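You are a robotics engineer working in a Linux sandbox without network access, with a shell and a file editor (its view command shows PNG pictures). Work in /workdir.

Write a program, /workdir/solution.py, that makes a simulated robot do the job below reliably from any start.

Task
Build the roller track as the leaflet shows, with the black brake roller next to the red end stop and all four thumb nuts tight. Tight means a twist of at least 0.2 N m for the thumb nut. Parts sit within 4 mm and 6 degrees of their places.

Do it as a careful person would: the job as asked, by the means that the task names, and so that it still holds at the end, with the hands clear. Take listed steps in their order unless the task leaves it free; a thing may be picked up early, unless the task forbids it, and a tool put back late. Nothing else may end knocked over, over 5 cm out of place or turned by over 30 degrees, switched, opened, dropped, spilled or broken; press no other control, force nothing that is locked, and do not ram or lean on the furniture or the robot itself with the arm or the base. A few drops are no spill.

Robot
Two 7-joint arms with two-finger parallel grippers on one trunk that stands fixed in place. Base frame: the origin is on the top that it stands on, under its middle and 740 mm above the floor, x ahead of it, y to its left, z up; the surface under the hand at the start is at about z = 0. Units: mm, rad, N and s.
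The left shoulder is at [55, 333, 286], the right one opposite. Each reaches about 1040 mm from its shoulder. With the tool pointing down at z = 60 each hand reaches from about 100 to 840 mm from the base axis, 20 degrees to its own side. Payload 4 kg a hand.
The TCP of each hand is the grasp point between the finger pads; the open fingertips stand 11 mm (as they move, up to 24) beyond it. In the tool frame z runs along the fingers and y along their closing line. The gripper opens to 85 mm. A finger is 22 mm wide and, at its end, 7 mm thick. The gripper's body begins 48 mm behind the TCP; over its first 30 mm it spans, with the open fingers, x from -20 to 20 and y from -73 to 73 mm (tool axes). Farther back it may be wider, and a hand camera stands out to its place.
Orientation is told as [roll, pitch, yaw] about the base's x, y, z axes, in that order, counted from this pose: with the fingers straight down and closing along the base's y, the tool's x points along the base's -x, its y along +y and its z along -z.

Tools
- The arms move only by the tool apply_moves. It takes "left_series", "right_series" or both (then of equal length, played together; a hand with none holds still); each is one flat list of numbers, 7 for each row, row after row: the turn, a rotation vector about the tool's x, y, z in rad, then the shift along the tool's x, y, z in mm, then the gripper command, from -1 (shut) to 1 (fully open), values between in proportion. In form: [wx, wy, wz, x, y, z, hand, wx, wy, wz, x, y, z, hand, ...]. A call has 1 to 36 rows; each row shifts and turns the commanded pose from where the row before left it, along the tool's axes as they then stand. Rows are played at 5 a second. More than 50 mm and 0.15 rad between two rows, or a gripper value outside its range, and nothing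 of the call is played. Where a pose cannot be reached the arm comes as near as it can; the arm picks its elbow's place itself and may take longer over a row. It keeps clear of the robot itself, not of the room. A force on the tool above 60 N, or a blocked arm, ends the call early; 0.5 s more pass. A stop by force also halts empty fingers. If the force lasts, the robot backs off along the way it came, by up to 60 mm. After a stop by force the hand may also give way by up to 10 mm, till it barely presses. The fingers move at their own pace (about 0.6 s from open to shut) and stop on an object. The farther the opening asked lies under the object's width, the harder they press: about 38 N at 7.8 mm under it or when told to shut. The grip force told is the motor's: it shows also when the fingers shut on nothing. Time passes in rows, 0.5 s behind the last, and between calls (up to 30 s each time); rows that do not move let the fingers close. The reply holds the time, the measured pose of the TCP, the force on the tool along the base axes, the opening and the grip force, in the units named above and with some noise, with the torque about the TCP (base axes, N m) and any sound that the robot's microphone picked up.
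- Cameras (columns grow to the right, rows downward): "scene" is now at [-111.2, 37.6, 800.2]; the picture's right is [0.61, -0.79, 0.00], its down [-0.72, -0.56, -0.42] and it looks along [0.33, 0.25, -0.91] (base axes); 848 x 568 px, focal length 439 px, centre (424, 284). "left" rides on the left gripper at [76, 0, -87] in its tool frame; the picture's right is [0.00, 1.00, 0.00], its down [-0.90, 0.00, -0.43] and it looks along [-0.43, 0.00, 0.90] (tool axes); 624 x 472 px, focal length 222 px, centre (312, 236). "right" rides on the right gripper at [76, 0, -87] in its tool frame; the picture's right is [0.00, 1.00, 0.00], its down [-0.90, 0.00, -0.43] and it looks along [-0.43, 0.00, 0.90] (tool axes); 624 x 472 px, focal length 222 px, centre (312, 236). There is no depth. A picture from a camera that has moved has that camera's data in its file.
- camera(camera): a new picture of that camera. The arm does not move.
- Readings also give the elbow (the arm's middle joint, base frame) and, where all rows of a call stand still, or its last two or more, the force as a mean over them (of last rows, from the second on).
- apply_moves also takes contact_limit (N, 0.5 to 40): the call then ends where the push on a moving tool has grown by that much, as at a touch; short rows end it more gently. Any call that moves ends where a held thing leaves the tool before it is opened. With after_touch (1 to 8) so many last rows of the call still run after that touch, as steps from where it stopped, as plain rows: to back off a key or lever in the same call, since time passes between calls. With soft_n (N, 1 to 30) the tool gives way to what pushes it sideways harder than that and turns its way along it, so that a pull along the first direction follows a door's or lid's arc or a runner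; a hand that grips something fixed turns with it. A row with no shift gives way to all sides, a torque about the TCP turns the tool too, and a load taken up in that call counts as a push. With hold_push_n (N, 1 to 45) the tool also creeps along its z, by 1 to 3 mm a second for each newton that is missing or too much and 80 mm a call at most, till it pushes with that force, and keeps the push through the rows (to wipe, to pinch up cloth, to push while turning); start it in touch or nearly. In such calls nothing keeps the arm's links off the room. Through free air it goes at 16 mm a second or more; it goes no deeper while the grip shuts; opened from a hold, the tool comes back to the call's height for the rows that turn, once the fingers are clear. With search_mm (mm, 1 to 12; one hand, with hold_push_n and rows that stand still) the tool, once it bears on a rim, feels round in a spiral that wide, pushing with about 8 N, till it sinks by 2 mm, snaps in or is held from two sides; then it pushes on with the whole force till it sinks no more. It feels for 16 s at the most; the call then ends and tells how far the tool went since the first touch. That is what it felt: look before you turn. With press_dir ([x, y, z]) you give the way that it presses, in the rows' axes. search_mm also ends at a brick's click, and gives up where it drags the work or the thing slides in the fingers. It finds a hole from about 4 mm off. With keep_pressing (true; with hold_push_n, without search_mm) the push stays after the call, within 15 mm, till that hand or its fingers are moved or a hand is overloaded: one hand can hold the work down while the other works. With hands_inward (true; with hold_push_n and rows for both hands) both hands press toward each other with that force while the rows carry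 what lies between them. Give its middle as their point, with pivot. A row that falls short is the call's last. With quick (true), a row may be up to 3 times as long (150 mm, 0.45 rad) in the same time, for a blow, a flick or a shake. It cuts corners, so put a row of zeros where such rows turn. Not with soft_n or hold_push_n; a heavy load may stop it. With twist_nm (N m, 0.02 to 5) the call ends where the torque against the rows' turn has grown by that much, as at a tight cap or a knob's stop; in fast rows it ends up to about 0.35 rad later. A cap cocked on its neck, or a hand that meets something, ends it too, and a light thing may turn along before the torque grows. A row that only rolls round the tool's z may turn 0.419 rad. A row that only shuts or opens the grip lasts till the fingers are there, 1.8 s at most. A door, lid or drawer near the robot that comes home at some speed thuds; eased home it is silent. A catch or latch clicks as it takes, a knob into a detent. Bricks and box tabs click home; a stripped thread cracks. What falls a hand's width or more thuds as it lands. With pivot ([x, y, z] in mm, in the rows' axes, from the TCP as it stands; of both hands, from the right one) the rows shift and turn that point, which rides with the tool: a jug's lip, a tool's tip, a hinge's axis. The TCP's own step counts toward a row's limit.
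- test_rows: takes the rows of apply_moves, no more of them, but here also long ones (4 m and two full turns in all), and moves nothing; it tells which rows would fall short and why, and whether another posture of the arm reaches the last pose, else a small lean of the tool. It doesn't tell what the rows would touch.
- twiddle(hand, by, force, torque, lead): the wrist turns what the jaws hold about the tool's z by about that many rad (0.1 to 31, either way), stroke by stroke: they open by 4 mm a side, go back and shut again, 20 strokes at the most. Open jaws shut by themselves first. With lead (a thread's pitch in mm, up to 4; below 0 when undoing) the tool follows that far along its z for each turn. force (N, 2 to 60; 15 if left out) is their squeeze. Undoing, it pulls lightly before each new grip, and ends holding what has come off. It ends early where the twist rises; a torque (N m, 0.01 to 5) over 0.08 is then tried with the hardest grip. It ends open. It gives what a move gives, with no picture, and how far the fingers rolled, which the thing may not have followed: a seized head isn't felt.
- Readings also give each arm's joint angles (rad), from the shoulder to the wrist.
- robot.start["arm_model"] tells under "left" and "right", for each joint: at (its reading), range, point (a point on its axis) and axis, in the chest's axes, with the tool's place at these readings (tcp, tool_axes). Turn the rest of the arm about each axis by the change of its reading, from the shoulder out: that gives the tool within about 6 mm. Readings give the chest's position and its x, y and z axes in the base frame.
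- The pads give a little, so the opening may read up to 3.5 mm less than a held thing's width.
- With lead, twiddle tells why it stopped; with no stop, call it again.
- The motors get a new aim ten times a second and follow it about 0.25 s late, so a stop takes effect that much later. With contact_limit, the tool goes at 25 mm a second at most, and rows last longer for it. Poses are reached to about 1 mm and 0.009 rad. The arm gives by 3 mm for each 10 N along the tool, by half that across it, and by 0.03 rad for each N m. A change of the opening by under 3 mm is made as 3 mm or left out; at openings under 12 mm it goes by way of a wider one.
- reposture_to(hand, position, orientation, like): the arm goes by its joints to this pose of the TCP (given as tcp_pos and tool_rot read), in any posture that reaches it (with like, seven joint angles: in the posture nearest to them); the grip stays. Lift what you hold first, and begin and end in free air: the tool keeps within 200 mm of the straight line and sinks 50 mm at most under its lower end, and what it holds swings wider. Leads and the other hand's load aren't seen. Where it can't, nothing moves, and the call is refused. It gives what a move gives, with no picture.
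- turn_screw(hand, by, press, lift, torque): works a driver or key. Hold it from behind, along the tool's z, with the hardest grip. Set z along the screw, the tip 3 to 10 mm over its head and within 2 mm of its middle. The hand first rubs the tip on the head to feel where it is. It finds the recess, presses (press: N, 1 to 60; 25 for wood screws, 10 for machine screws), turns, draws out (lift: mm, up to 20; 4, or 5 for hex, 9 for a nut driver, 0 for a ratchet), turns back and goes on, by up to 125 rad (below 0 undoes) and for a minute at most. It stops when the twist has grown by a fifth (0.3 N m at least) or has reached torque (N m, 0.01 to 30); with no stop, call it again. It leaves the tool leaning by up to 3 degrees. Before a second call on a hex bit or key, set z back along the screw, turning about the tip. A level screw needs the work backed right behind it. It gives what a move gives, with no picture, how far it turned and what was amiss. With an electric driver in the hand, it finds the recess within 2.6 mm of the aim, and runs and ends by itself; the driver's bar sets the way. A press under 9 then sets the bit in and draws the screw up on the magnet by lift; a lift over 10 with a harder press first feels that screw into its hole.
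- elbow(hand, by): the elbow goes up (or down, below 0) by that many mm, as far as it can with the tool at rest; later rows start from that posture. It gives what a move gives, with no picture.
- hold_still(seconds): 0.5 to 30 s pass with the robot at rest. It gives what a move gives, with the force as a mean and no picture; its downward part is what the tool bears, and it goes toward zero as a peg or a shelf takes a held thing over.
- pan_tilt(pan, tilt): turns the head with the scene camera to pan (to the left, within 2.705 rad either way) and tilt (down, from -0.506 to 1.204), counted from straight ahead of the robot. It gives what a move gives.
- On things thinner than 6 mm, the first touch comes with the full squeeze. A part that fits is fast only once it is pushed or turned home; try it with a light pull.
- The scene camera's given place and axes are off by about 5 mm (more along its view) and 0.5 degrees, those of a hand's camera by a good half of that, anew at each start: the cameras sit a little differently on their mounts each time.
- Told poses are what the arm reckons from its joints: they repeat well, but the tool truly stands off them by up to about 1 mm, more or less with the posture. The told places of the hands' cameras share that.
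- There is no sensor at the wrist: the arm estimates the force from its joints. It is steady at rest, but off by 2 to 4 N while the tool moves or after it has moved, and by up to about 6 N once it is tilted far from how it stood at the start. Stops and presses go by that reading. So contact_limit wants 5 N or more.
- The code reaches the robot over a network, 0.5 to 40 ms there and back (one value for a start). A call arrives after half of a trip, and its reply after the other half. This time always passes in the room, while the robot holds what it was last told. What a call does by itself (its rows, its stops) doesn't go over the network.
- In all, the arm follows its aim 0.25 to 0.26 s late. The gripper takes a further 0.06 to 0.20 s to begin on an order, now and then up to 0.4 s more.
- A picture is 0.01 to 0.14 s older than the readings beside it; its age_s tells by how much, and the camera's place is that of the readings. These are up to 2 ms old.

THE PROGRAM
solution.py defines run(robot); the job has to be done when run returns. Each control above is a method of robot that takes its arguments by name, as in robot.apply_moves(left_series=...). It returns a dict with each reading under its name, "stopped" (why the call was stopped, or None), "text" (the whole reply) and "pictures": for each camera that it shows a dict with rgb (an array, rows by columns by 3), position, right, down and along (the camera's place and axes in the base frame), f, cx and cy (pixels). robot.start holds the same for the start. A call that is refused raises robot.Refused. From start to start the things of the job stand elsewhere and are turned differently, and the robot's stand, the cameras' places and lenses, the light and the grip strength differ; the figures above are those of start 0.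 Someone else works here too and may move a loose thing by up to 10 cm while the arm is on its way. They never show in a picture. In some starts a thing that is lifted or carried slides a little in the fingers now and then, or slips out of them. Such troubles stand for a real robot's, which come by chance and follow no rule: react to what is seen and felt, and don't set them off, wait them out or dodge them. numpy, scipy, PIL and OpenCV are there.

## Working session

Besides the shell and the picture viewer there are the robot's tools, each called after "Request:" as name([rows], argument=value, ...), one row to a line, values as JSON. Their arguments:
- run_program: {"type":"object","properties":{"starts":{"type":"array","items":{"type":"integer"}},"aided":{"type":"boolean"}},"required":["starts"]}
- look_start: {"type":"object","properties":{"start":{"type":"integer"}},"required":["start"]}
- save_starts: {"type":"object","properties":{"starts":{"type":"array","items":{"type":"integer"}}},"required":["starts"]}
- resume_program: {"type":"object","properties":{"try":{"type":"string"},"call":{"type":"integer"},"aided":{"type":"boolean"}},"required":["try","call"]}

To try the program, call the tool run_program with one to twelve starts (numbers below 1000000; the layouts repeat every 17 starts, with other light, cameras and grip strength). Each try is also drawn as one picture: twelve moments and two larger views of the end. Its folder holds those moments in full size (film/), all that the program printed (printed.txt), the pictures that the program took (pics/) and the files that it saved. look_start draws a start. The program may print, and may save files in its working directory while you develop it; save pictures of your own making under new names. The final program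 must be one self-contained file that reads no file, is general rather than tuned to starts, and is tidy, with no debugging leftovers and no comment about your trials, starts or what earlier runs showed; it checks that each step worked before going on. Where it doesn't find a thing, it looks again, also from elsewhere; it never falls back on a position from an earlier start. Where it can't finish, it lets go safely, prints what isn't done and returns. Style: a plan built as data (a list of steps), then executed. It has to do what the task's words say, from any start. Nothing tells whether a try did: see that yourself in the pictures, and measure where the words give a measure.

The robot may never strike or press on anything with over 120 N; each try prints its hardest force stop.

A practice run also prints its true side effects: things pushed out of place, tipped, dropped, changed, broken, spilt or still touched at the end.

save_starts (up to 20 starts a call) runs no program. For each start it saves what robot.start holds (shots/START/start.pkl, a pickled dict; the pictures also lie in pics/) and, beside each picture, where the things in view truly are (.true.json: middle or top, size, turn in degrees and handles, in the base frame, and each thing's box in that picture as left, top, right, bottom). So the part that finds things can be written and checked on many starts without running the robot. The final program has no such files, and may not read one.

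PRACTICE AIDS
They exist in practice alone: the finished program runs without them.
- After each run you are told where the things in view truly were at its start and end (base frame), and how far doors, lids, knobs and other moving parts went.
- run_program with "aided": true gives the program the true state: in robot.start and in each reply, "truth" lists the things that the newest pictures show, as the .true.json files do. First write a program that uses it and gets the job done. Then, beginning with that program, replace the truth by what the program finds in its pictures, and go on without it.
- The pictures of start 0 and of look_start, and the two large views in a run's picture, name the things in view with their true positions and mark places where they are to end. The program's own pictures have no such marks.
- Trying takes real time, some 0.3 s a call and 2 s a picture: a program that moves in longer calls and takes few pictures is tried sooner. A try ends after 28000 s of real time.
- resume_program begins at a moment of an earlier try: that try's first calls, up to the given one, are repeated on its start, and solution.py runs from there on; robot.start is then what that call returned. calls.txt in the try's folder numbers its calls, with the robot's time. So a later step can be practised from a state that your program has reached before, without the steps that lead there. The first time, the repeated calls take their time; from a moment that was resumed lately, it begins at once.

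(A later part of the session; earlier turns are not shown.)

```bash
cd /workdir && sed -n 1,760p solution.py
```

```text
"""Build the roller track: rollers, brake roller, end stop, guide rails and thumb nuts.

The frame is found in the pictures and serves to calibrate each hand's camera. Each part is then
measured where it lies, again in the fingers, and once more in its place. Units: mm, rad, N.
"""
from collections import defaultdict, deque
from contextlib import suppress
from dataclasses import dataclass, replace
from functools import cached_property
from itertools import islice, product

import cv2
import numpy as np
from scipy.sparse.csgraph import dijkstra
from scipy.spatial.transform import Rotation

HANDS = ("left", "right")
UP = np.array([0.0, 0.0, 1.0])
TOOL_DOWN = np.diag([-1.0, 1.0, -1.0])


class Trouble(Exception):
    """A step did not work out."""


# ---------------------------------------------------------------- poses

def turn(vector):
    return cv2.Rodrigues(np.asarray(vector, float))[0]


def turn_vector(matrix):
    return Rotation.from_matrix(matrix).as_rotvec()


def wrap(angle):
    return (angle + np.pi) % (2 * np.pi) - np.pi


def pose(position, rotation=np.eye(3)):
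    matrix = np.eye(4)
    matrix[:3, :3], matrix[:3, 3] = rotation, position
    return matrix


def flat_pose(x, y, z, yaw=0.0):
    return pose([x, y, z], turn(UP * yaw))


def pitched(angle):
    return pose([0, 0, 0], turn([0, angle, 0]))


def tool_pose(x, y, z, yaw, lean=0.0):
    """Fingers down. The camera's side is opposite to yaw; lean swings it over the fingers."""
    return pose([x, y, z], turn(UP * yaw) @ turn([0, lean, 0]) @ TOOL_DOWN)


def inverse(matrix):
    return pose(-matrix[:3, :3].T @ matrix[:3, 3], matrix[:3, :3].T)


def apply(matrix, points):
    return np.asarray(points, float) @ matrix[:3, :3].T + matrix[:3, 3]


def nudge(step):
    """The pose of a shift and a turn, given as six numbers."""
    return pose(step[:3], turn(step[3:6]))


def raised(matrix, by):
    return pose(UP * by) @ matrix


def heading(matrix):
    """Direction of the pose's x axis in plan."""
    return np.arctan2(matrix[1, 0], matrix[0, 0])


def tool_yaw(matrix):
    return np.arctan2(-matrix[..., 0, 1], matrix[..., 1, 1])


def apart(a, b):
    """Distance of two poses in plan."""
    return np.hypot(*(a[:2, 3] - b[:2, 3]))


def angle_between(a, b):
    return np.linalg.norm(turn_vector(a[:3, :3].T @ b[:3, :3]))


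def ride(poses, points):
    """The points as each of several poses carries them."""
    return points @ np.swapaxes(poses[:, :3, :3], 1, 2) + poses[:, None, :3, 3]


# ---------------------------------------------------------------- the kit (mm)

def box(x0, x1, y0, y1, z0, z1):
    return np.array([[x, y, z] for x in (x0, x1) for y in (y0, y1) for z in (z0, z1)], float)


def rod(radius, start, end, axis):
    """Corners of a cylinder along the x (0) or z (2) axis."""
    angles = np.linspace(0, 2 * np.pi, 32, endpoint=False)
    rim = radius * np.stack([np.cos(angles), np.sin(angles)], 1)
    return np.vstack([np.insert(rim, axis, at, 1) for at in (start, end)])


def grid(xs, ys, zs):
    return np.array([[x, y, z] for x in xs for y in ys for z in zs], float)


# The frame's x runs toward the end stop; its origin is on the table.
BAR_Y, BAR_TOP, BAR_END = 69.0, 40.0, 169.5
SLOTS = (-125.0, -75.0, -25.0, 25.0, 75.0, 115.0)
STUD_X, STUD_Y, STUD_TOP = 152.0, 68.0, 62.0
STUDS = [(x, y) for x in (-STUD_X, STUD_X) for y in (-STUD_Y, STUD_Y)]
TEETH = list(zip([-BAR_END] + [x + 5.2 for x in SLOTS], [x - 5.2 for x in SLOTS] + [BAR_END]))
FRAME_TOPS = [box(x0, x1, y - 10, y + 10, BAR_TOP, BAR_TOP)[::2]
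              for x0, x1 in TEETH for y in (-BAR_Y, BAR_Y)]
FRAME_BLOCKS = [*[box(-BAR_END, BAR_END, y - 10, y + 10, 0, BAR_TOP) for y in (-BAR_Y, BAR_Y)],
                *[box(x - 12, x + 12, -BAR_Y, BAR_Y, 0, 8) for x in (-155, 155)],
                *[box(x - 12, x + 12, y - 9, y + 9, 0, 6) for x in (-98, 98) for y in (-88, 88)],
                *[box(x - 8, x + 8, y - 8, y + 8, 0, STUD_TOP) for x, y in STUDS]]


def frame_model(_):
    return [("metal", FRAME_TOPS, [])]


def stud_model(_):
    shank = np.vstack([rod(2.8, 50, STUD_TOP - 3, 2), rod(1.4, STUD_TOP, STUD_TOP, 2)])
    return [("neutral", [shank], [rod(4, 48, 48, 2)])]


@dataclass(frozen=True, eq=False)
class Part:
    """A kind of part in one way of lying. Its origin is its middle, its x runs along it and its z is up."""
    name: str
    colour: str
    solids: list         # what shows of it in that colour
    half: tuple          # half length, width and height of its body
    levels: tuple        # heights of its middle where it may lie: first on the table, then on the frame
    held_width: float
    opening: float       # of the fingers on their way to it
    tip_level: float     # of the fingertips when they hold it
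    offsets: tuple = (0,)    # of the grip along it, toward the hand's camera; the first is the best
    leans: tuple = (0.0, -0.2, 0.2, -0.4, 0.4)
    symmetry: int = 2        # equal positions in a full turn
    well_seen: float = 0.5   # least share of its outline that shows when it is rightly measured in the fingers
    upright: "Part" = None   # if it has fallen over: the kind that it is
    tipped: float = 0.0      # rad by which a nut has fallen over, about its y

    def model(self, eye):
        """(colour, solids, solids that hide them) for a camera at eye, in the part's axes."""
        if self is NUT:
            return [(self.colour, self.solids, [rod(13.4, -8, -4, 2)]), ("brass", [rod(5.55, 8, 8, 2)], [])]
        if self.tipped and apply(pitched(-self.tipped), eye)[2] > 0.4 * np.linalg.norm(eye):
            return [(self.colour, self.solids, []), ("brass", [apply(pitched(self.tipped), rod(5.55, 5, 5, 2))], [])]
        if self in ROLLERS and abs(eye[0]) > self.half[0] + 2:
            end = np.copysign(53, eye[0])    # of the collar at this end, only the upper edge stands out
            return [(self.colour, self.solids, [rod(14, end, end, 0)]),
                    ("not_" + self.colour, [rod(12.8, end, end, 0)], [box(end, end, -16, 16, -16, -3)])]
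        return [(self.colour, self.solids, [])]

    @cached_property
    def body(self):
        _, width, height = self.half
        return self.solids + [rod(width, -height, height, 2)] * (self is NUT)

    @cached_property
    def spheres(self):
        """Rows of x, y, z and radius that cover it."""
        length = 0 if NUT in (self, self.upright) else max(self.half[0] - 8, 62)
        return np.array([[x, 0, 0, max(self.half[1:])] for x in np.linspace(-length, length, int(length / 12) + 2)])

    @cached_property
    def turns(self):
        return np.array([flat_pose(0, 0, 0, 2 * np.pi * k / self.symmetry) for k in range(self.symmetry)])

    def grip(self, offset, lean):
        """The tool's pose in the part's axes."""
        return (tool_pose(-offset, 0, self.tip_level + 6 + 9 * abs(np.sin(lean)), 0, lean)
                @ flat_pose(0, 0, 6 - finger_tip(self.held_width)))

    @cached_property
    def grips(self):
        """All grips that differ, each with its cost."""
        return [(flat_pose(0, 0, 0, yaw) @ self.grip(offset, lean), 0.5 * rank + 2.5 * abs(lean))
                for rank, offset in enumerate(self.offsets) for lean in self.leans
                for yaw in ((0, np.pi) if self.symmetry == 1 else (0,))]


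def on_its_side(part, offset):
    """A long part that has fallen over; the fingers take it by its top and its foot."""
    length, width, height = part.half
    return Part(part.name, part.colour, [apply(ON_SIDE, solid) for solid in part.solids], (length, height, width),
                (width, BAR_TOP + width), 2 * height - 0.5, 2 * height + 14, 2 - width, (offset,),
                symmetry=1, upright=part)


def tipped_nut(angle, level):
    """A nut that has fallen over; its origin is the middle of its knurled wheel, at that level."""
    solids = [apply(pitched(angle), solid) for solid in (rod(13.3, -5, 5, 2), rod(7.5, -11, -5, 2))]
    return replace(NUT, colour="dark", solids=solids, half=(13, 13, level), levels=(level, 40 + level, 15), opening=40,
                   tip_level=max(1.5 - level, -9), leans=(-0.3, -0.45, 0.7), upright=NUT, tipped=angle)


ON_SIDE = nudge([0, 0, 0, np.pi / 2, 0, 0])
ROLLER = Part("track roller", "blue", [rod(13.9, -53.6, 53.6, 0)], (53.6, 14, 14), (20, 32, 48), 28, 33.5, -8,
              well_seen=0.75)
BRAKE = replace(ROLLER, name="brake roller", colour="black")
ROLLERS = (ROLLER, BRAKE)
STOP = Part("end stop", "red", [box(-55.3, 55.3, -8, 8, -26, 24.7), box(-72, 72, -4, 4, -14, -1.3)],
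            (55, 8, 26), (26, 40, 56), 16, 28, 3)
RAIL = Part("guide rail", "yellow",
            [box(-165.3, 165.3, -10.5, 10.5, -16, -8.2), box(-107.6, 107.6, -5.5, 5.5, -9, 15.5)],
            (165, 10, 16), (16, 56, 72), 12, 24, -4, offsets=(55, 78, 30))
NUT = Part("thumb nut", "nut", [rod(13.4, 8, 8, 2)], (13, 13, 8), (8, 48, 62, 16), 26, 36, -4,
           symmetry=16, well_seen=0.35)
UPSIDE_DOWN = tipped_nut(np.pi, 5)
ON_ITS_RIM = replace(tipped_nut(np.pi / 2, 13.3), symmetry=1)
FALLEN = [on_its_side(STOP, 30), on_its_side(RAIL, 55), UPSIDE_DOWN, ON_ITS_RIM]

# The hand camera in the tool's axes, as it is meant to be mounted.
MOUNT = pose([76.2, 0, -86.5], turn([0, -0.4448, 0]) @ turn([0, 0, np.pi / 2]))
UPPER_ARM, FOREARM, WRIST = 420.8, 314.3, 309.5    # from the shoulder to the elbow, to the wrist, to the TCP
# Rows of x, y, z and radius that cover the gripper's body, its camera and the wrist.
BODY = np.array([[0, 0, -z, 47] for z in range(100, 320, 40)] + [[80, 0, -97, 28], [48, 0, -112, 30]]
                + [[0, -46, -76, 23], [0, 46, -76, 23], [45, -18, -165, 34], [45, 18, -165, 34]], float)


def finger_tip(width):
    """How far the fingertips stand beyond the TCP."""
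    return np.sqrt(57.5 ** 2 - (width / 2 - 5.7) ** 2) - 33


def gripper_solids(width):
    half, tip = width / 2, finger_tip(width)
    solids = [box(-38, 38, -22, 22, -80, -66), box(-30, 30, -38, 38, -80, -64)]
    for side in (-1, 1):
        def link(x, y0, y1, z0, z1):
            return box(-x, x, side * y0, side * y1, z0, z1)
        solids += [link(11.5, half - 0.5, half + 8, tip - 38, tip + 0.5),
                   np.vstack([link(14, half, half + 12, tip - 34, tip - 30),
                              link(14, half, half + 32, tip - 57, tip - 46)]),
                   np.vstack([link(20, half, half + 14, tip - 46, tip - 39), link(20, 6, 22, -78, -76)]),
                   np.vstack([link(14, half + 10, half + 32, tip - 57, tip - 46), link(14, 25, 69, -88, -66)])]
    return solids


def finger_points(width):
    """Points on the underside of the fingers and their links."""
    half, tip = width / 2, finger_tip(width)
    rows = ((11, 0, 0), (11, 7, 0), (6, 15, 6), (11, 7, 16), (14, 12, 30), (14, 22, 38), (14, 32, 46))
    return np.vstack([grid((-x, 0, x), (-half - y, half + y), [tip - z]) for x, y, z in rows])


def hand_spheres(width):
    """Spheres that cover the whole hand."""
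    half, tip = width / 2, finger_tip(width)
    rows = ((4, 9, 12), (4, 28, 12), (15, 51, 19))
    return np.vstack([BODY, [[0, side * (half + y), tip - z, radius] for y, z, radius in rows for side in (-1, 1)]])


# ---------------------------------------------------------------- pictures

HUES = {"blue": (-1, 0, 1), "not_blue": (1, 0, -1), "yellow": (1, 0, -1), "red": (1, -1, 0)}


def ramp(value, low, high):
    return np.clip((value - low) / (high - low), 0, 1)


class View:
    """A picture with its camera's pose and with colour maps that take the green mat as reference."""

    def __init__(self, picture, tcp=None, width=None, mount=MOUNT):
        """A hand's picture comes with the TCP's position, the opening and the camera's true mount."""
        axes = Rotation.from_matrix(np.stack([picture[name] for name in ("right", "down", "along")], 1))
        self.camera, self.tool, self.width = pose(picture["position"], axes.as_matrix()), None, width
        if tcp is not None:
            self.tool = pose(tcp, axes.as_matrix() @ MOUNT[:3, :3].T)
            self.camera = self.tool @ mount
        self.focal = picture["f"]
        self.centre = np.array([picture["cx"], picture["cy"]]) - 0.5
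        self.rgb = np.asarray(picture["rgb"])
        self.shape = self.rgb.shape[:2]
        self.beside = []      # any picture from beside it that adds depth
        self.found = {}       # part: where it lies in this picture
        self.outdated = []    # places that a later picture has shown

    @property
    def sights(self):
        return [self] + self.beside

    def project(self, points, camera=None):
        local = apply(inverse(self.camera if camera is None else camera), points)
        return self.centre + self.focal * local[..., :2] / np.maximum(local[..., 2:], 1e-3)

    def on_level(self, pixels, z):
        plane = (np.asarray(pixels, float) - self.centre) / self.focal
        ray = np.concatenate([plane, np.ones_like(plane[..., :1])], -1) @ self.camera[:3, :3].T
        return self.camera[:3, 3] + ray * (z - self.camera[2, 3]) / np.minimum(ray[..., 2:], -1e-3)

    @staticmethod
    def sample(image, pixels):
        """Bilinear values at an array (rows, columns, 2) of pixels; zero outside the picture."""
        pixels = np.clip(pixels, -9, 9999).astype(np.float32)
        return cv2.remap(image, pixels[..., 0], pixels[..., 1], cv2.INTER_LINEAR)

    def values(self, image, points):
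        return self.sample(image, self.project(points)[None])[0]

    @cached_property
    def smooth(self):
        return cv2.GaussianBlur(self.rgb.astype(np.float32), (0, 0), 0.7)

    @cached_property
    def tones(self):
        """Logarithmic redness, blueness and brightness; all three are zero on the mat."""
        log = np.log(self.smooth + 4)
        tones = np.stack([log[..., 0] - log[..., 1], log[..., 2] - log[..., 1], log[..., 1]], -1)
        few = tones[::3, ::3].reshape(-1, 3)
        mat = np.array([-0.29, -0.12, 4.7])
        for spread in ([0.13, 0.13, 1.0], [0.06, 0.06, 0.8], [0.05, 0.05, 0.7]):
            near = (np.abs(few - mat) < spread).all(1)
            if near.sum() > 200:
                mat = np.median(few[near], 0)
        return np.moveaxis(tones - mat.astype(np.float32), -1, 0)

    @cached_property
    def free(self):
        """One where the gripper does not hide the scene."""
        free = np.ones(self.shape, np.float32)
        if self.tool is not None:
            for solid in gripper_solids(self.width):
                hull = cv2.convexHull(self.project(apply(self.tool, solid)).astype(np.float32))
                cv2.fillConvexPoly(free, np.round(hull).astype(np.int32), 0)
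        return free

    @cached_property
    def mat(self):
        red, blue, light = self.tones
        return ramp(np.hypot(red, blue), 0.19, 0.11) * ramp(light, -1.6, -1.2)

    @cached_property
    def neutral(self):
        red, blue, _ = self.tones
        return ramp(np.hypot(red - 0.24, blue - 0.16), 0.21, 0.12)

    @cached_property
    def metal(self):
        return self.neutral * ramp(self.tones[2], -0.7, -0.4)
< truncated lines 358-478 >
...es = [(view.values(grey, top + rod(10.5, 0, 0, 2)).mean(), flat_pose(*top[:2], NUT.half[2])) for top in tops]
    return sorted(places, key=lambda place: -place[0])[:8]


def search_fallen_nuts(view, level):
    """Likely places of nuts in any position as (score, pose): dark patches of the right size, by the mat."""
    places = []
    brush = cv2.getStructuringElement(cv2.MORPH_ELLIPSE, [int(7 * view.focal / view.camera[2, 3]) | 1] * 2)
    for core, dark in product((view.brass, 0), (view.dark, view.black, view.black * (view.tones[2] < -0.8))):
        patches = (np.maximum(dark, core) * view.free > 0.5).astype(np.uint8)
        _, _, stats, centres = cv2.connectedComponentsWithStats(cv2.morphologyEx(patches, cv2.MORPH_OPEN, brush))
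        middles = view.on_level(centres[1:], level)
        scale = view.focal / apply(inverse(view.camera), middles)[:, 2]
        areas, spans = stats[1:, cv2.CC_STAT_AREA] / scale ** 2, stats[1:, 2:4].max(1) / scale
        for middle in middles[(areas > 250) & (areas < 1100) & (spans < 48)]:
            if all(apart(pose(middle), place) > 8 for _, place in places):
                ring = middle + rod(25, 0, 0, 2)
                places.append((view.values(view.mat + 0.5 * view.metal, ring).mean(), pose(middle)))
    return places


def search_part(view, part, window, allowed):
    """Likely places of a long part as (score, pose), the best first. allowed: the cells where it may lie."""
    level = part.levels[0]
    colour = window.show(view, view.colour(part.colour), level)
    cells = np.where(allowed, colour / np.maximum(colour + window.show(view, view.mat, level), 0.8), 0)
    length, width, _ = part.half
    along, across = np.arange(-length + 4, length - 3, 2.0), np.linspace(-0.6, 0.6, 5) * width
    ends = np.outer((-1, 1), length + np.array([14, 19])).ravel()
    sides = np.outer((-1, 1), width + np.array([6] if part in ROLLERS else [13, 17])).ravel()
    pattern = [(grid(along, across, [0]), 1.0), (grid(ends, across, [0]), -0.4), (grid(along, sides, [0]), -0.6)]
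    yaws = np.arange(0, np.pi, min(0.1, 6 / length))
    places = window.best_places(cells.astype(np.float32), pattern, yaws, 8, (1.6 * length, width + 10))
    return [(score, raised(place, level)) for score, place in places]


# ---------------------------------------------------------------- fitting outlines

def hulls_of(view, solids, placed, camera=None):
    """For each convex solid in front of the camera: its outline's corners in the model and in pixels."""
    to_camera = inverse(view.camera if camera is None else camera) @ placed
    for solid in solids:
        if apply(to_camera, solid)[:, 2].min() > 15:
            pixels = view.project(apply(placed, solid), camera)
            order = cv2.convexHull(pixels.astype(np.float32), returnPoints=False)[:, 0]
            yield solid[order], pixels[order]


def silhouette(view, things, grow=0):
    """Mask of (solids, pose) pairs."""
    mask = np.zeros(view.shape, np.float32)
    for solids, placed in things:
        for _, pixels in hulls_of(view, solids, placed):
            cv2.fillConvexPoly(mask, np.round(np.clip(pixels, -9999, 9999) * 8).astype(np.int32), 1, shift=3)
    return cv2.dilate(mask, np.ones((2 * grow + 1,) * 2, np.uint8)) if grow else mask


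def outline(view, solids, placed, clear, spacing=3.0):
    """Points along the visible outline of a model, with their outward normals in the picture."""
    hulls = list(hulls_of(view, solids, placed))
    points, normals, owners = [np.zeros((0, 3))], [np.zeros((0, 2))], [np.zeros(0, int)]
    for index, (corners, pixels) in enumerate(hulls):
        sides = np.roll(pixels, -1, 0) - pixels
        lengths = np.hypot(*sides.T) + 1e-9
        marks = np.concatenate([[0], np.cumsum(lengths)])
        at = np.arange(spacing / 2, marks[-1], max(spacing, marks[-1] / 600))
        side = np.searchsorted(marks, at) - 1
        share = ((at - marks[side]) / lengths[side])[:, None]
        points.append(corners[side] * (1 - share) + np.roll(corners, -1, 0)[side] * share)
        normals.append(sides[side, ::-1] * [1, -1] / lengths[side, None])
        owners.append(np.full(len(at), index))
    points, normals, owners = map(np.concatenate, (points, normals, owners))
    if not len(points):
        return points, normals
    at = view.project(apply(placed, points))
    keep = view.sample(clear, at[None])[0] > 0.99
    keep &= (at > 4).all(1) & (at < np.array(view.shape[::-1]) - 5).all(1)
    for index, (_, pixels) in enumerate(hulls):
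        sides = np.roll(pixels, -1, 0) - pixels
        outward = sides[:, ::-1] * [1, -1] / (np.hypot(*sides.T)[:, None] + 1e-9)
        covered = ((at + normals) @ outward.T - (pixels * outward).sum(1)).max(1) < 0
        keep &= ~covered | (owners == index)
    return points[keep], normals[keep]


class Edges:
    """Where the outline of a model was met in one picture."""

    def __init__(self, view, solids, placed, colour, reach, hidden=None):
        clear = view.free if hidden is None else view.free * (1 - hidden)
        clear = cv2.erode(clear, np.ones((5, 5), np.uint8))
        points, normals = outline(view, solids, placed, clear)
        self.view, self.expected = view, len(points)
        self.points, self.normals, self.targets = points, normals, normals
        if not len(points):
            return
        steps = np.arange(-reach - 2.5, reach + 2.6, 0.5)
        pixels = view.project(apply(placed, points))
        lines = pixels[:, None] + steps[None, :, None] * normals[:, None]
        tint = view.sample(view.smooth, lines)
        slope = view.contrast(colour, tint[:, 4:-6], tint[:, 6:-4])
        member, shown = view.sample(view.colour(colour), lines), view.sample(clear, lines)
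        inside, outside = member[:, 1:-9], member[:, 9:-1]
        score = np.sqrt(slope) * inside * (1 - outside * (0.6 if colour == "metal" else 1.0)) * shown[:, 5:-5]
        score *= 1 - 0.4 * (steps[5:-5] / reach) ** 2
        rows, best = np.arange(len(points)), score.argmax(1)
        good = score[rows, best] > 0.9
        last = slope.shape[1] - 2
        for _ in range(2):
            best = np.clip(best, 1, last)
            best = best + np.stack([slope[rows, best + k] for k in (-1, 0, 1)]).argmax(0) - 1
        best = np.clip(best, 1, last)
        left, middle, right = (slope[rows, best + k] for k in (-1, 0, 1))
        fine = np.clip(0.5 * (left - right) / np.minimum(left - 2 * middle + right, -1e-6), -1, 1)
        found = pixels + (steps[5:-5][best] + 0.5 * fine)[:, None] * normals
        self.points, self.normals, self.targets = points[good], normals[good], found[good]

    def misfit(self, placed, camera=None):
        return ((self.view.project(apply(placed, self.points), camera) - self.targets) * self.normals).sum(1)

    def hits(self, placed, camera=None):
        return int((np.abs(self.misfit(placed, camera)) < 1.0).sum())


def solve(misfit, spread, start, scale, worth=150):
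    """Robust least squares for parameters that are expected within spread of zero.

    Neighbouring edge points share their errors, so all together count as worth points at most."""
    x = np.array(start, float) / spread
    for _ in range(5):
        residual = misfit(x * spread)
        slopes = np.stack([misfit((x + 1e-3 * unit) * spread) - residual for unit in np.eye(len(x))], 1) / 1e-3
        weight = worth / max(worth, len(residual)) / (1 + (residual / scale) ** 2) ** 1.5
        x -= np.linalg.solve((slopes.T * weight) @ slopes + np.eye(len(x)), slopes.T @ (weight * residual) + x)
    return x * spread


def fit(view, model, guess, spread, reaches=(8, 5, 3, 2), hidden=()):
    """Refine a pose. spread: six expected errors in the model's axes; hidden: (solids, pose) in the way.

    Returns the pose, and the share of its visible outline that the pictures bear out."""
    spread = np.maximum(spread, 1e-5)
    layers = [(sight, silhouette(sight, hidden, 1), *layer)
              for sight in view.sights for layer in model(apply(inverse(guess), sight.camera[:3, 3]))]
    step, edges = np.zeros(6), []
    for reach in reaches:
        placed = guess @ nudge(step)
        edges = [Edges(sight, solids, placed, colour, reach, np.maximum(covered, silhouette(sight, [(before, placed)])))
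                 for sight, covered, colour, solids, before in layers]
        step = solve(lambda x: np.concatenate([e.misfit(guess @ nudge(x)) for e in edges]), spread, step, reach / 3)
    placed = guess @ nudge(step)
    return placed, sum(e.hits(placed) for e in edges) / (8 + sum(e.expected for e in edges))


def slid(view, part, placed, reach):
    """Slide a long part along itself to where its shape covers the most of its colour, with the least beside it."""
    colour = view.colour(part.colour)
    inside, beside = (colour - 0.5) * view.free, colour * view.free

    def score(moved):
        _, solids, before = part.model(apply(inverse(moved), view.camera[:3, 3]))[0]
        shape = silhouette(view, [(solids, moved)])
        flanks = silhouette(view, [(solids, moved @ flat_pose(0, side * part.half[1], 0)) for side in (-0.5, 0.5)])
        return np.vdot(shape > silhouette(view, [(before, moved)]), inside) - np.vdot(flanks > shape, beside)

    poses = [placed @ flat_pose(shift, 0, 0) for shift in sorted(np.arange(-reach, reach + 1, 3.0), key=abs)]
    scores = np.array([score(moved) for moved in poses])
    return poses[np.argmax(scores > scores.max() - 0.005 * abs(scores.max()) - 1)]


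def filling(view, part, placed, hidden=()):
    """How much of the part's visible shape has its colour."""
    filled, area = 0.0, 3.0
    for sight in view.sights:
        shape = silhouette(sight, [(part.solids, placed)]) * sight.free * (1 - silhouette(sight, hidden))
        colour = sight.colour(part.colour)
        if NUT in (part, part.upright):
            colour = colour - 3 * sight.brass if part is UPSIDE_DOWN else np.maximum(colour, sight.brass)
        filled, area = filled + (shape * colour).sum(), area + shape.sum()
    return float(filled / area)


def stop_end_votes(views, frame):
    """Above zero if the narrow last tooth is at the frame's +x end."""
    votes = 0.0
    for view in views:
        slope = np.hypot(*[np.linalg.norm(np.gradient(view.smooth, axis=k), axis=2) for k in (0, 1)])
        for x, sign in ((109.8, 1), (-130.2, 1), (-109.8, -1), (130.2, -1)):
            for y in (-BAR_Y, BAR_Y):
                points = apply(frame, grid(x + np.arange(-1.5, 1.6, 0.5), y + np.arange(-6, 7, 2), [BAR_TOP]))
                if view.values(view.free, points).min() > 0.9:
                    votes += sign * (np.log(2 + view.values(slope, points).reshape(7, 7).mean(1).max()) - 2)
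    return votes


def calibrate(views, frame, doubt):
    """Find the error of a hand camera's mount together with the frame's pose, which is doubt mm off."""
    spread = np.array([4, 4, 7, 0.006, 0.006, 0.006, doubt, doubt, 0.3, 1e-4, 1e-4, doubt / 200]
                      + [0.3, 0.3, 0.3, 7e-4, 7e-4, 7e-4] * len(views))
    start = [view.camera for view in views]
    x, edges = np.zeros(len(spread)), []

    def cameras(x):
        return [camera @ nudge(x[:6]) @ nudge(x[12 + 6 * i:18 + 6 * i]) for i, camera in enumerate(start)]

    def misfit(x):
        placed = frame @ nudge(x[6:12])
        return np.concatenate([e.misfit(placed, camera) for e, camera in zip(edges, cameras(x))])

    for reach in (10, 8, 5, 3, 2, 2):
        edges = [Edges(view, FRAME_TOPS, frame @ nudge(x[6:12]), "metal", reach) for view in views]
        x = solve(misfit, spread, x, reach / 3, 200 * len(views))
        for view, camera in zip(views, cameras(x)):
            view.camera = camera
    share = (np.abs(misfit(x)) < 1).sum() / max(1, sum(e.expected for e in edges))
    for view, camera in zip(views, start):
        view.camera = camera
    return nudge(x[:6]), frame @ nudge(x[6:12]), share


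# ---------------------------------------------------------------- what stands in the way

LEAFLET_TOP = 265.0


def outside(*gaps):
    """Distance from a block, given the gaps to its faces; below zero within it."""
    return np.linalg.norm(np.maximum(gaps, 0), axis=0) + np.minimum(np.max(gaps, 0), 0)


class Room:
    """Tall things that hands and loads keep clear of, and the cells where the mat is bare."""

    def __init__(self, shoulders):
        self.posts = np.array([[*shoulder[:2], 52.0] for shoulder in shoulders] + [[10.0, 0.0, 55.0]])
        self.wall = self.leaflet = None    # the x of each points away from the robot
        self.bare = np.zeros(TABLE.points.shape[:2], np.float32)

    def note(self, view):
        """Mat that a view shows is bare; right under a hand's camera, what is not mat is taken."""
        mat = TABLE.show(view, view.mat, 0)
        if view.tool is not None:
            eye = view.camera[:3, 3]
            below = np.linalg.norm(TABLE.points[..., :2] - eye[:2], axis=2) < 0.75 * eye[2]
            self.bare[below & (TABLE.show(view, np.ones(view.shape, np.float32), 0) > 0.99)] = 0
        self.bare = np.maximum(self.bare, mat)

    def find_wall(self, frame):
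        """The wall runs along the frame, at the far edge of the mat."""
        back = heading(frame) + np.pi / 2
        if np.cos(back) < 0:
            back = wrap(back + np.pi)
        depth = apply(inverse(flat_pose(0, 0, 0, back)), TABLE.points[self.bare > 0.8])[:, 0]
        wall = flat_pose(0, 0, 0, back) @ flat_pose(np.percentile(depth, 99.7), 0, 0)
        self.wall = wall @ flat_pose(0, apply(inverse(wall), frame[:3, 3])[1], 0)

    def to_wall(self, points):
        return -apply(inverse(self.wall), points)[..., 0]

    def distance(self, points):
        """To the nearest tall thing. Beside this workplace, the whole strip along the wall counts as tall."""
        gaps = [np.hypot(points[..., 0] - x, points[..., 1] - y) - radius for x, y, radius in self.posts]
        x, y, z = np.moveaxis(apply(inverse(self.wall), points), -1, 0)
        gaps += [-x, outside(-x - 315, 650 - np.abs(y), z - LEAFLET_TOP)]
        x, y, z = np.moveaxis(apply(inverse(self.leaflet), points), -1, 0)
        section = np.maximum(0.342 * z + 0.94 * (np.abs(x - 96) - 96), z - LEAFLET_TOP)
        return np.min(gaps + [outside(section, np.abs(y) - 210)], 0)

    def clearance(self, tools, spheres):
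        """For each tool pose, the least gap between the spheres that ride on it and anything tall."""
        return (self.distance(ride(tools, spheres[:, :3])) - spheres[:, 3]).min(1)

    def is_bare(self, points):
        return TABLE.values(self.bare, points) > 0.4

    def overhang(self, tool):
        """How much of a leaning hand's body would be low over something."""
        centres = apply(tool, BODY[:, :3])
        low = centres[centres[:, 2] - BODY[:, 3] < 85]
        return (~self.is_bare(low[:, None] + rod(35, 0, 0, 2)[:32:4])).sum() / 8


# ---------------------------------------------------------------- arms
```

Request:
run_program(starts=[1017,1018,1019,1020,1021,1022,1023,1024])

```text
start 1017: the program ran to its end; ended at 926 s after 522 calls; force stops 0; side effects: none; picture: runs/065_start1017/film.png
truly, at the start (base frame, mm): track roller middle [117.0, 216.0, 22.0], turned 102.0 degrees; track roller middle [126.0, 174.0, 22.0], turned 102.0 degrees; track roller middle [144.0, 90.0, 22.0], turned 102.0 degrees; track roller middle [153.0, 48.0, 22.0], turned 102.0 degrees; brake roller middle [133.0, 138.0, 22.0], turned 102.0 degrees; end stop middle [653.0, -329.0, 26.0], turned -40.0 degrees; guide rail middle [339.0, -387.0, 16.0], turned 28.0 degrees; guide rail middle [521.0, -323.0, 16.0], turned 45.0 degrees; thumb nut middle [566.0, -449.0, 8.0], turned 157.0 degrees; thumb nut middle [401.0, -558.0, 8.0], turned 169.0 degrees; thumb nut middle [499.0, -440.0, 8.0], turned 15.0 degrees; thumb nut middle [680.0, -424.0, 8.0], turned -176.0 degrees; peel bar middle [601.0, -594.0, 14.0], turned -45.0 degrees; roll guide middle [643.0, -523.0, 27.0], turned -45.0 degrees; leaflet middle [523.0, 67.0, 133.0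], turned -45.0 degrees; roll guide middle [679.0, -559.0, 27.0], turned -45.0 degrees
truly, at the end (base frame, mm): track roller middle [326.0, -176.0, 30.0], turned 135.0 degrees; track roller middle [290.0, -141.0, 30.0], turned 135.0 degrees; track roller middle [254.0, -106.0, 30.0], turned 135.0 degrees; track roller middle [219.0, -71.0, 30.0], turned 135.0 degrees; brake roller middle [360.0, -212.0, 30.0], turned 135.0 degrees; end stop middle [389.0, -241.0, 40.0], turned -45.0 degrees; guide rail middle [261.0, -207.0, 56.0], turned -45.0 degrees; guide rail middle [356.0, -112.0, 56.0], turned 135.0 degrees; thumb nut middle [248.0, -4.0, 56.0], turned -179.0 degrees; thumb nut middle [367.0, -315.0, 56.0], turned 147.0 degrees; thumb nut middle [152.0, -100.0, 56.0], turned 1.0 degrees; thumb nut middle [463.0, -218.0, 56.0], turned 88.0 degrees
The track is built.

start 1018: the program ran to its end; ended at 811 s after 489 calls; force stops 0; side effects: none; picture: runs/065_start1018/film.png
truly, at the start (base frame, mm): track roller middle [107.0, 209.0, 22.0], turned 136.0 degrees; track roller middle [138.0, 179.0, 22.0], turned 136.0 degrees; track roller middle [200.0, 119.0, 22.0], turned 136.0 degrees; track roller middle [231.0, 89.0, 22.0], turned 136.0 degrees; brake roller middle [165.0, 153.0, 22.0], turned 136.0 degrees; end stop middle [733.0, -306.0, 26.0], turned -6.0 degrees; guide rail middle [370.0, -397.0, 16.0], turned -140.0 degrees; guide rail middle [565.0, -322.0, 16.0], turned 45.0 degrees; thumb nut middle [347.0, -503.0, 8.0], turned -36.0 degrees; thumb nut middle [523.0, -599.0, 8.0], turned 96.0 degrees; thumb nut middle [525.0, -467.0, 8.0], turned 140.0 degrees; thumb nut middle [649.0, -364.0, 8.0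], turned -166.0 degrees; peel bar middle [601.0, -594.0, 14.0], turned -45.0 degrees; leaflet middle [515.0, 77.0, 133.0], turned -45.0 degrees; roll guide middle [643.0, -523.0, 27.0], turned -45.0 degrees; roll guide middle [679.0, -559.0, 27.0], turned -45.0 degrees
truly, at the end (base frame, mm): track roller middle [325.0, -177.0, 30.0], turned -45.0 degrees; track roller middle [289.0, -142.0, 30.0], turned -45.0 degrees; track roller middle [254.0, -106.0, 30.0], turned 135.0 degrees; track roller middle [219.0, -71.0, 30.0], turned 135.0 degrees; brake roller middle [360.0, -213.0, 30.0], turned 135.0 degrees; end stop middle [389.0, -240.0, 40.0], turned -45.0 degrees; guide rail middle [260.0, -207.0, 56.0], turned 135.0 degrees; guide rail middle [355.0, -110.0, 56.0], turned 135.0 degrees; thumb nut middle [367.0, -315.0, 56.0], turned -98.0 degrees; thumb nut middle [248.0, -4.0, 56.0], turned 147.0 degrees; thumb nut middle [152.0, -100.0, 56.0], turned 145.0 degrees; thumb nut middle [463.0, -219.0, 56.0], turned 178.0 degrees
The track is built.

start 1019: the program ran to its end; ended at 798 s after 470 calls; force stops 0; side effects: none; picture: runs/065_start1019/film.png
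truly, at the start (base frame, mm): track roller middle [440.0, 378.0, 22.0], turned 70.0 degrees; track roller middle [425.0, 338.0, 22.0], turned 70.0 degrees; track roller middle [396.0, 257.0, 22.0], turned 70.0 degrees; track roller middle [381.0, 217.0, 22.0], turned 70.0 degrees; brake roller middle [412.0, 303.0, 22.0], turned 70.0 degrees; end stop middle [542.0, -380.0, 26.0], turned -85.0 degrees; guide rail middle [302.0, -225.0, 16.0], turned -174.0 degrees; guide rail middle [387.0, -293.0, 16.0], turned -1.0 degrees; thumb nut middle [158.0, -363.0, 8.0], turned -101.0 degrees; thumb nut middle [207.0, -460.0, 8.0], turned 120.0 degrees; thumb nut middle [213.0, -396.0, 8.0], turned 89.0 degrees; thumb nut middle [388.0, -413.0, 8.0], turned 38.0 degrees; leaflet middle [611.0, -45.0, 133.0], turned -89.0 degrees; roller rest middle [411.0, 300.0, 6.0], turned -110.0 degrees; network card middle [380.0, -550.0, 26.0], turned -90.0 degrees; roll guide middle [285.0, -525.0, 27.0], turned -90.0 degrees
truly, at the end (base frame, mm): track roller middle [306.0, -55.0, 30.0], turned 90.0 degrees; track roller middle [305.0, -5.0, 30.0], turned 90.0 degrees; track roller middle [306.0, 45.0, 30.0], turned 90.0 degrees; track roller middle [306.0, 96.0, 30.0], turned 90.0 degrees; brake roller middle [306.0, -105.0, 30.0], turned 90.0 degrees; end stop middle [306.0, -145.0, 40.0], turned -90.0 degrees; guide rail middle [237.0, -29.0, 56.0], turned -90.0 degrees; guide rail middle [374.0, -31.0, 56.0], turned -90.0 degrees; thumb nut middle [373.0, -182.0, 56.0], turned -101.0 degrees; thumb nut middle [373.0, 122.0, 56.0], turned 34.0 degrees; thumb nut middle [237.0, -182.0, 56.0], turned 47.0 degrees; thumb nut middle [237.0, 122.0, 56.0], turned 69.0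 degrees; yellow route label middle [266.0, 656.0, 75.0], turned -90.0 degrees; label dispenser middle [301.0, 778.0, 38.0], turned -90.0 degrees; narrow label roll middle [405.0, -705.0, 37.0], turned 0.0 degrees; print head middle [305.0, -705.0, 19.0], turned -90.0 degrees
The track is built.

start 1020: the program ran to its end; ended at 838 s after 492 calls; force stops 0; side effects: none; picture: runs/065_start1020/film.png
truly, at the start (base frame, mm): track roller middle [188.0, 785.0, 22.0], turned 118.0 degrees; track roller middle [208.0, 747.0, 22.0], turned 118.0 degrees; track roller middle [248.0, 671.0, 22.0], turned 118.0 degrees; track roller middle [268.0, 632.0, 22.0], turned 118.0 degrees; brake roller middle [225.0, 713.0, 22.0], turned 118.0 degrees; end stop middle [462.0, 21.0, 26.0], turned -160.0 degrees; guide rail middle [445.0, 307.0, 16.0], turned 95.0 degrees; guide rail middle [203.0, 133.0, 16.0], turned -14.0 degrees; thumb nut middle [210.0, -33.0, 8.0], turned 0.0 degrees; thumb nut middle [98.0, 32.0, 8.0], turned 36.0 degrees; thumb nut middle [200.0, 41.0, 8.0], turned -43.0 degrees; thumb nut middle [347.0, 27.0, 8.0], turned 11.0 degrees; roller rest middle [227.0, 711.0, 6.0], turned -62.0 degrees; yellow route label middle [266.0, 1056.0, 75.0], turned -90.0 degrees; roll guide middle [285.0, -125.0, 27.0], turned -90.0 degrees; network card middle [380.0, -150.0, 26.0], turned -90.0 degrees
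truly, at the end (base frame, mm): track roller middle [305.0, 345.0, 30.0], turned 90.0 degrees; track roller middle [304.0, 395.0, 30.0], turned 90.0 degrees; track roller middle [304.0, 445.0, 30.0], turned 90.0 degrees; track roller middle [305.0, 495.0, 30.0], turned 90.0 degrees; brake roller middle [304.0, 295.0, 30.0], turned 90.0 degrees; end stop middle [305.0, 255.0, 40.0], turned -90.0 degrees; guide rail middle [373.0, 370.0, 56.0], turned 90.0 degrees; guide rail middle [236.0, 371.0, 56.0], turned 90.0 degrees; thumb nut middle [373.0, 522.0, 56.0], turned 4.0 degrees; thumb nut middle [237.0, 218.0, 56.0], turned -50.0 degrees; thumb nut middle [237.0, 522.0, 56.0], turned 6.0 degrees; thumb nut middle [373.0, 218.0, 56.0], turned -56.0 degrees; spare printer cover middle [375.0, -745.0, 32.0], turned -90.0 degrees; battery pack middle [225.0, -780.0, 28.0], turned -90.0 degrees; bearing clip middle [215.0, -665.0, 9.0], turned -90.0 degrees; bearing clip middle [215.0, -720.0, 9.0], turned -90.0 degrees
The track is built.

start 1021: the program ran to its end; ended at 908 s after 510 calls; force stops 0; side effects: none; picture: runs/065_start1021/film.png
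truly, at the start (base frame, mm): track roller middle [195.0, 293.0, 22.0], turned 128.0 degrees; track roller middle [222.0, 259.0, 22.0], turned 128.0 degrees; track roller middle [275.0, 191.0, 22.0], turned 128.0 degrees; track roller middle [301.0, 157.0, 22.0], turned 128.0 degrees; brake roller middle [245.0, 229.0, 22.0], turned 128.0 degrees; end stop middle [390.0, -455.0, 26.0], turned -90.0 degrees; guide rail middle [340.0, -345.0, 16.0], turned 0.0 degrees; guide rail middle [361.0, -405.0, 16.0], turned 5.0 degrees; thumb nut middle [281.0, -558.0, 8.0], turned -59.0 degrees; thumb nut middle [271.0, -484.0, 8.0], turned 89.0 degrees; thumb nut middle [224.0, -502.0, 8.0], turned -28.0 degrees; network card middle [380.0, -650.0, 26.0], turned -90.0 degrees; leaflet middle [581.0, -93.0, 133.0], turned -99.0 degrees; roll guide middle [285.0, -625.0, 27.0], turned -90.0 degrees; roll guide middle [285.0, -675.0, 27.0], turned -90.0 degrees; peel bar middle [205.0, -645.0, 14.0], turned -90.0 degrees
truly, at the end (base frame, mm): track roller middle [305.0, -154.0, 30.0], turned 90.0 degrees; track roller middle [305.0, -105.0, 30.0], turned 90.0 degrees; track roller middle [306.0, -55.0, 30.0], turned 90.0 degrees; track roller middle [306.0, -5.0, 30.0], turned 90.0 degrees; brake roller middle [305.0, -205.0, 30.0], turned 90.0 degrees; end stop middle [306.0, -245.0, 40.0], turned -90.0 degrees; guide rail middle [237.0, -129.0, 56.0], turned 90.0 degrees; guide rail middle [374.0, -129.0, 56.0], turned 90.0 degrees; thumb nut middle [373.0, -282.0, 56.0], turned -157.0 degrees; thumb nut middle [237.0, 22.0, 56.0], turned 143.0 degrees; thumb nut middle [373.0, 22.0, 56.0], turned -38.0 degrees; thumb nut middle [237.0, -282.0, 56.0], turned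 -61.0 degrees; purple route label middle [266.0, 617.0, 75.0], turned -90.0 degrees; yellow route label middle [266.0, 556.0, 75.0], turned -90.0 degrees; label dispenser middle [301.0, 678.0, 38.0], turned -90.0 degrees; platen roller middle [229.0, -802.0, 17.0], turned 0.0 degrees
The track is built.

start 1022: the program ran to its end; ended at 1057 s after 550 calls; force stops 0; side effects: none; picture: runs/065_start1022/film.png
truly, at the start (base frame, mm): track roller middle [286.0, 671.0, 22.0], turned 116.0 degrees; track roller middle [305.0, 633.0, 22.0], turned 116.0 degrees; track roller middle [342.0, 555.0, 22.0], turned 116.0 degrees; track roller middle [360.0, 516.0, 22.0], turned 116.0 degrees; brake roller middle [321.0, 599.0, 22.0], turned 116.0 degrees; end stop middle [430.0, -91.0, 26.0], turned -87.0 degrees; guide rail middle [328.0, 53.0, 16.0], turned 4.0 degrees; guide rail middle [340.0, 3.0, 16.0], turned 0.0 degrees; thumb nut middle [32.0, 107.0, 8.0], turned -178.0 degrees; thumb nut middle [98.0, -151.0, 8.0], turned -50.0 degrees; thumb nut middle [305.0, -68.0, 8.0], turned 62.0 degrees; thumb nut middle [224.0, -142.0, 8.0], turned -173.0 degrees; leaflet middle [576.0, 383.0, 133.0], turned -86.0 degrees; roller rest middle [322.0, 596.0, 6.0], turned -64.0 degrees; roll guide middle [285.0, -225.0, 27.0], turned -90.0 degrees; network card middle [380.0, -250.0, 26.0], turned -90.0 degrees
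truly, at the end (base frame, mm): track roller middle [305.0, 295.0, 30.0], turned 90.0 degrees; track roller middle [305.0, 245.0, 30.0], turned 90.0 degrees; track roller middle [305.0, 396.0, 30.0], turned 90.0 degrees; track roller middle [304.0, 346.0, 30.0], turned 90.0 degrees; brake roller middle [304.0, 195.0, 30.0], turned 90.0 degrees; end stop middle [306.0, 155.0, 40.0], turned -90.0 degrees; guide rail middle [237.0, 269.0, 56.0], turned 90.0 degrees; guide rail middle [373.0, 270.0, 56.0], turned -90.0 degrees; thumb nut middle [373.0, 118.0, 56.0], turned -168.0 degrees; thumb nut middle [237.0, 118.0, 56.0], turned -128.0 degrees; thumb nut middle [237.0, 422.0, 56.0], turned 96.0 degrees; thumb nut middle [373.0, 422.0, 56.0], turned -166.0 degrees; spare printer base middle [301.0, -620.0, 28.0], turned -90.0 degrees; bearing clip middle [215.0, -765.0, 9.0], turned -90.0 degrees; spare printer cover middle [375.0, -845.0, 32.0], turned -90.0 degrees; bearing clip middle [215.0, -820.0, 9.0], turned -90.0 degrees
The track is built.

start 1023: the program ran to its end; ended at 870 s after 537 calls; force stops 0; side effects: none; picture: runs/065_start1023/film.png
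truly, at the start (base frame, mm): track roller middle [414.0, 470.0, 22.0], turned 85.0 degrees; track roller middle [411.0, 427.0, 22.0], turned 85.0 degrees; track roller middle [403.0, 342.0, 22.0], turned 85.0 degrees; track roller middle [399.0, 299.0, 22.0], turned 85.0 degrees; brake roller middle [407.0, 390.0, 22.0], turned 85.0 degrees; end stop middle [447.0, -269.0, 26.0], turned -79.0 degrees; guide rail middle [430.0, 21.0, 16.0], turned 86.0 degrees; guide rail middle [189.0, -197.0, 16.0], turned -176.0 degrees; thumb nut middle [156.0, -314.0, 8.0], turned -166.0 degrees; thumb nut middle [150.0, -375.0, 8.0], turned -51.0 degrees; thumb nut middle [315.0, -262.0, 8.0], turned 99.0 degrees; thumb nut middle [422.0, -330.0, 8.0], turned -145.0 degrees; leaflet middle [592.0, 33.0, 133.0], turned -97.0 degrees; roller rest middle [407.0, 387.0, 6.0], turned -95.0 degrees
truly, at the end (base frame, mm): track roller middle [305.0, 46.0, 30.0], turned 90.0 degrees; track roller middle [306.0, 95.0, 30.0], turned 90.0 degrees; track roller middle [304.0, 146.0, 30.0], turned 90.0 degrees; track roller middle [305.0, 196.0, 30.0], turned 90.0 degrees; brake roller middle [304.0, -5.0, 30.0], turned 90.0 degrees; end stop middle [305.0, -45.0, 40.0], turned -90.0 degrees; guide rail middle [372.0, 70.0, 56.0], turned 90.0 degrees; guide rail middle [237.0, 71.0, 56.0], turned -90.0 degrees; thumb nut middle [237.0, -82.0, 56.0], turned 94.0 degrees; thumb nut middle [373.0, -82.0, 56.0], turned -166.0 degrees; thumb nut middle [237.0, 222.0, 56.0], turned -40.0 degrees; thumb nut middle [373.0, 222.0, 56.0], turned -147.0 degrees; yellow route label middle [266.0, 756.0, 75.0], turned -90.0 degrees; purple route label middle [266.0, 817.0, 75.0], turned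 -90.0 degrees; narrow label roll middle [405.0, -605.0, 37.0], turned 0.0 degrees; print head middle [305.0, -605.0, 19.0], turned -90.0 degrees
The track is built.

start 1024: the program ran to its end; ended at 822 s after 480 calls; force stops 0; side effects: none; picture: runs/065_start1024/film.png
truly, at the start (base frame, mm): track roller middle [383.0, 825.0, 22.0], turned 75.0 degrees; track roller middle [372.0, 784.0, 22.0], turned 75.0 degrees; track roller middle [350.0, 701.0, 22.0], turned 75.0 degrees; track roller middle [339.0, 659.0, 22.0], turned 75.0 degrees; brake roller middle [362.0, 748.0, 22.0], turned 75.0 degrees; end stop middle [425.0, 29.0, 26.0], turned -71.0 degrees; guide rail middle [299.0, 215.0, 16.0], turned 175.0 degrees; guide rail middle [353.0, 132.0, 16.0], turned -176.0 degrees; thumb nut middle [87.0, 140.0, 8.0], turned -157.0 degrees; thumb nut middle [143.0, 128.0, 8.0], turned 90.0 degrees; thumb nut middle [239.0, 21.0, 8.0], turned 146.0 degrees; thumb nut middle [297.0, 15.0, 8.0], turned 114.0 degrees; network card middle [380.0, -100.0, 26.0], turned -90.0 degrees; roll guide middle [285.0, -75.0, 27.0], turned -90.0 degrees; roll guide middle [285.0, -125.0, 27.0], turned -90.0 degrees; roller rest middle [361.0, 745.0, 6.0], turned -105.0 degrees
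truly, at the end (base frame, mm): track roller middle [304.0, 446.0, 30.0], turned 90.0 degrees; track roller middle [305.0, 396.0, 30.0], turned 90.0 degrees; track roller middle [304.0, 495.0, 30.0], turned 90.0 degrees; track roller middle [305.0, 545.0, 30.0], turned 90.0 degrees; brake roller middle [304.0, 346.0, 30.0], turned -90.0 degrees; end stop middle [305.0, 305.0, 40.0], turned -90.0 degrees; guide rail middle [237.0, 421.0, 56.0], turned -90.0 degrees; guide rail middle [373.0, 421.0, 56.0], turned -90.0 degrees; thumb nut middle [373.0, 268.0, 56.0], turned 110.0 degrees; thumb nut middle [237.0, 268.0, 56.0], turned 18.0 degrees; thumb nut middle [373.0, 572.0, 56.0], turned 146.0 degrees; thumb nut middle [237.0, 572.0, 56.0], turned 178.0 degrees; spare printer cover middle [375.0, -695.0, 32.0], turned -90.0 degrees; battery pack middle [225.0, -730.0, 28.0], turned -90.0 degrees; bearing clip middle [215.0, -670.0, 9.0], turned -90.0 degrees; bearing clip middle [215.0, -615.0, 9.0], turned -90.0 degrees
The track is built.
```

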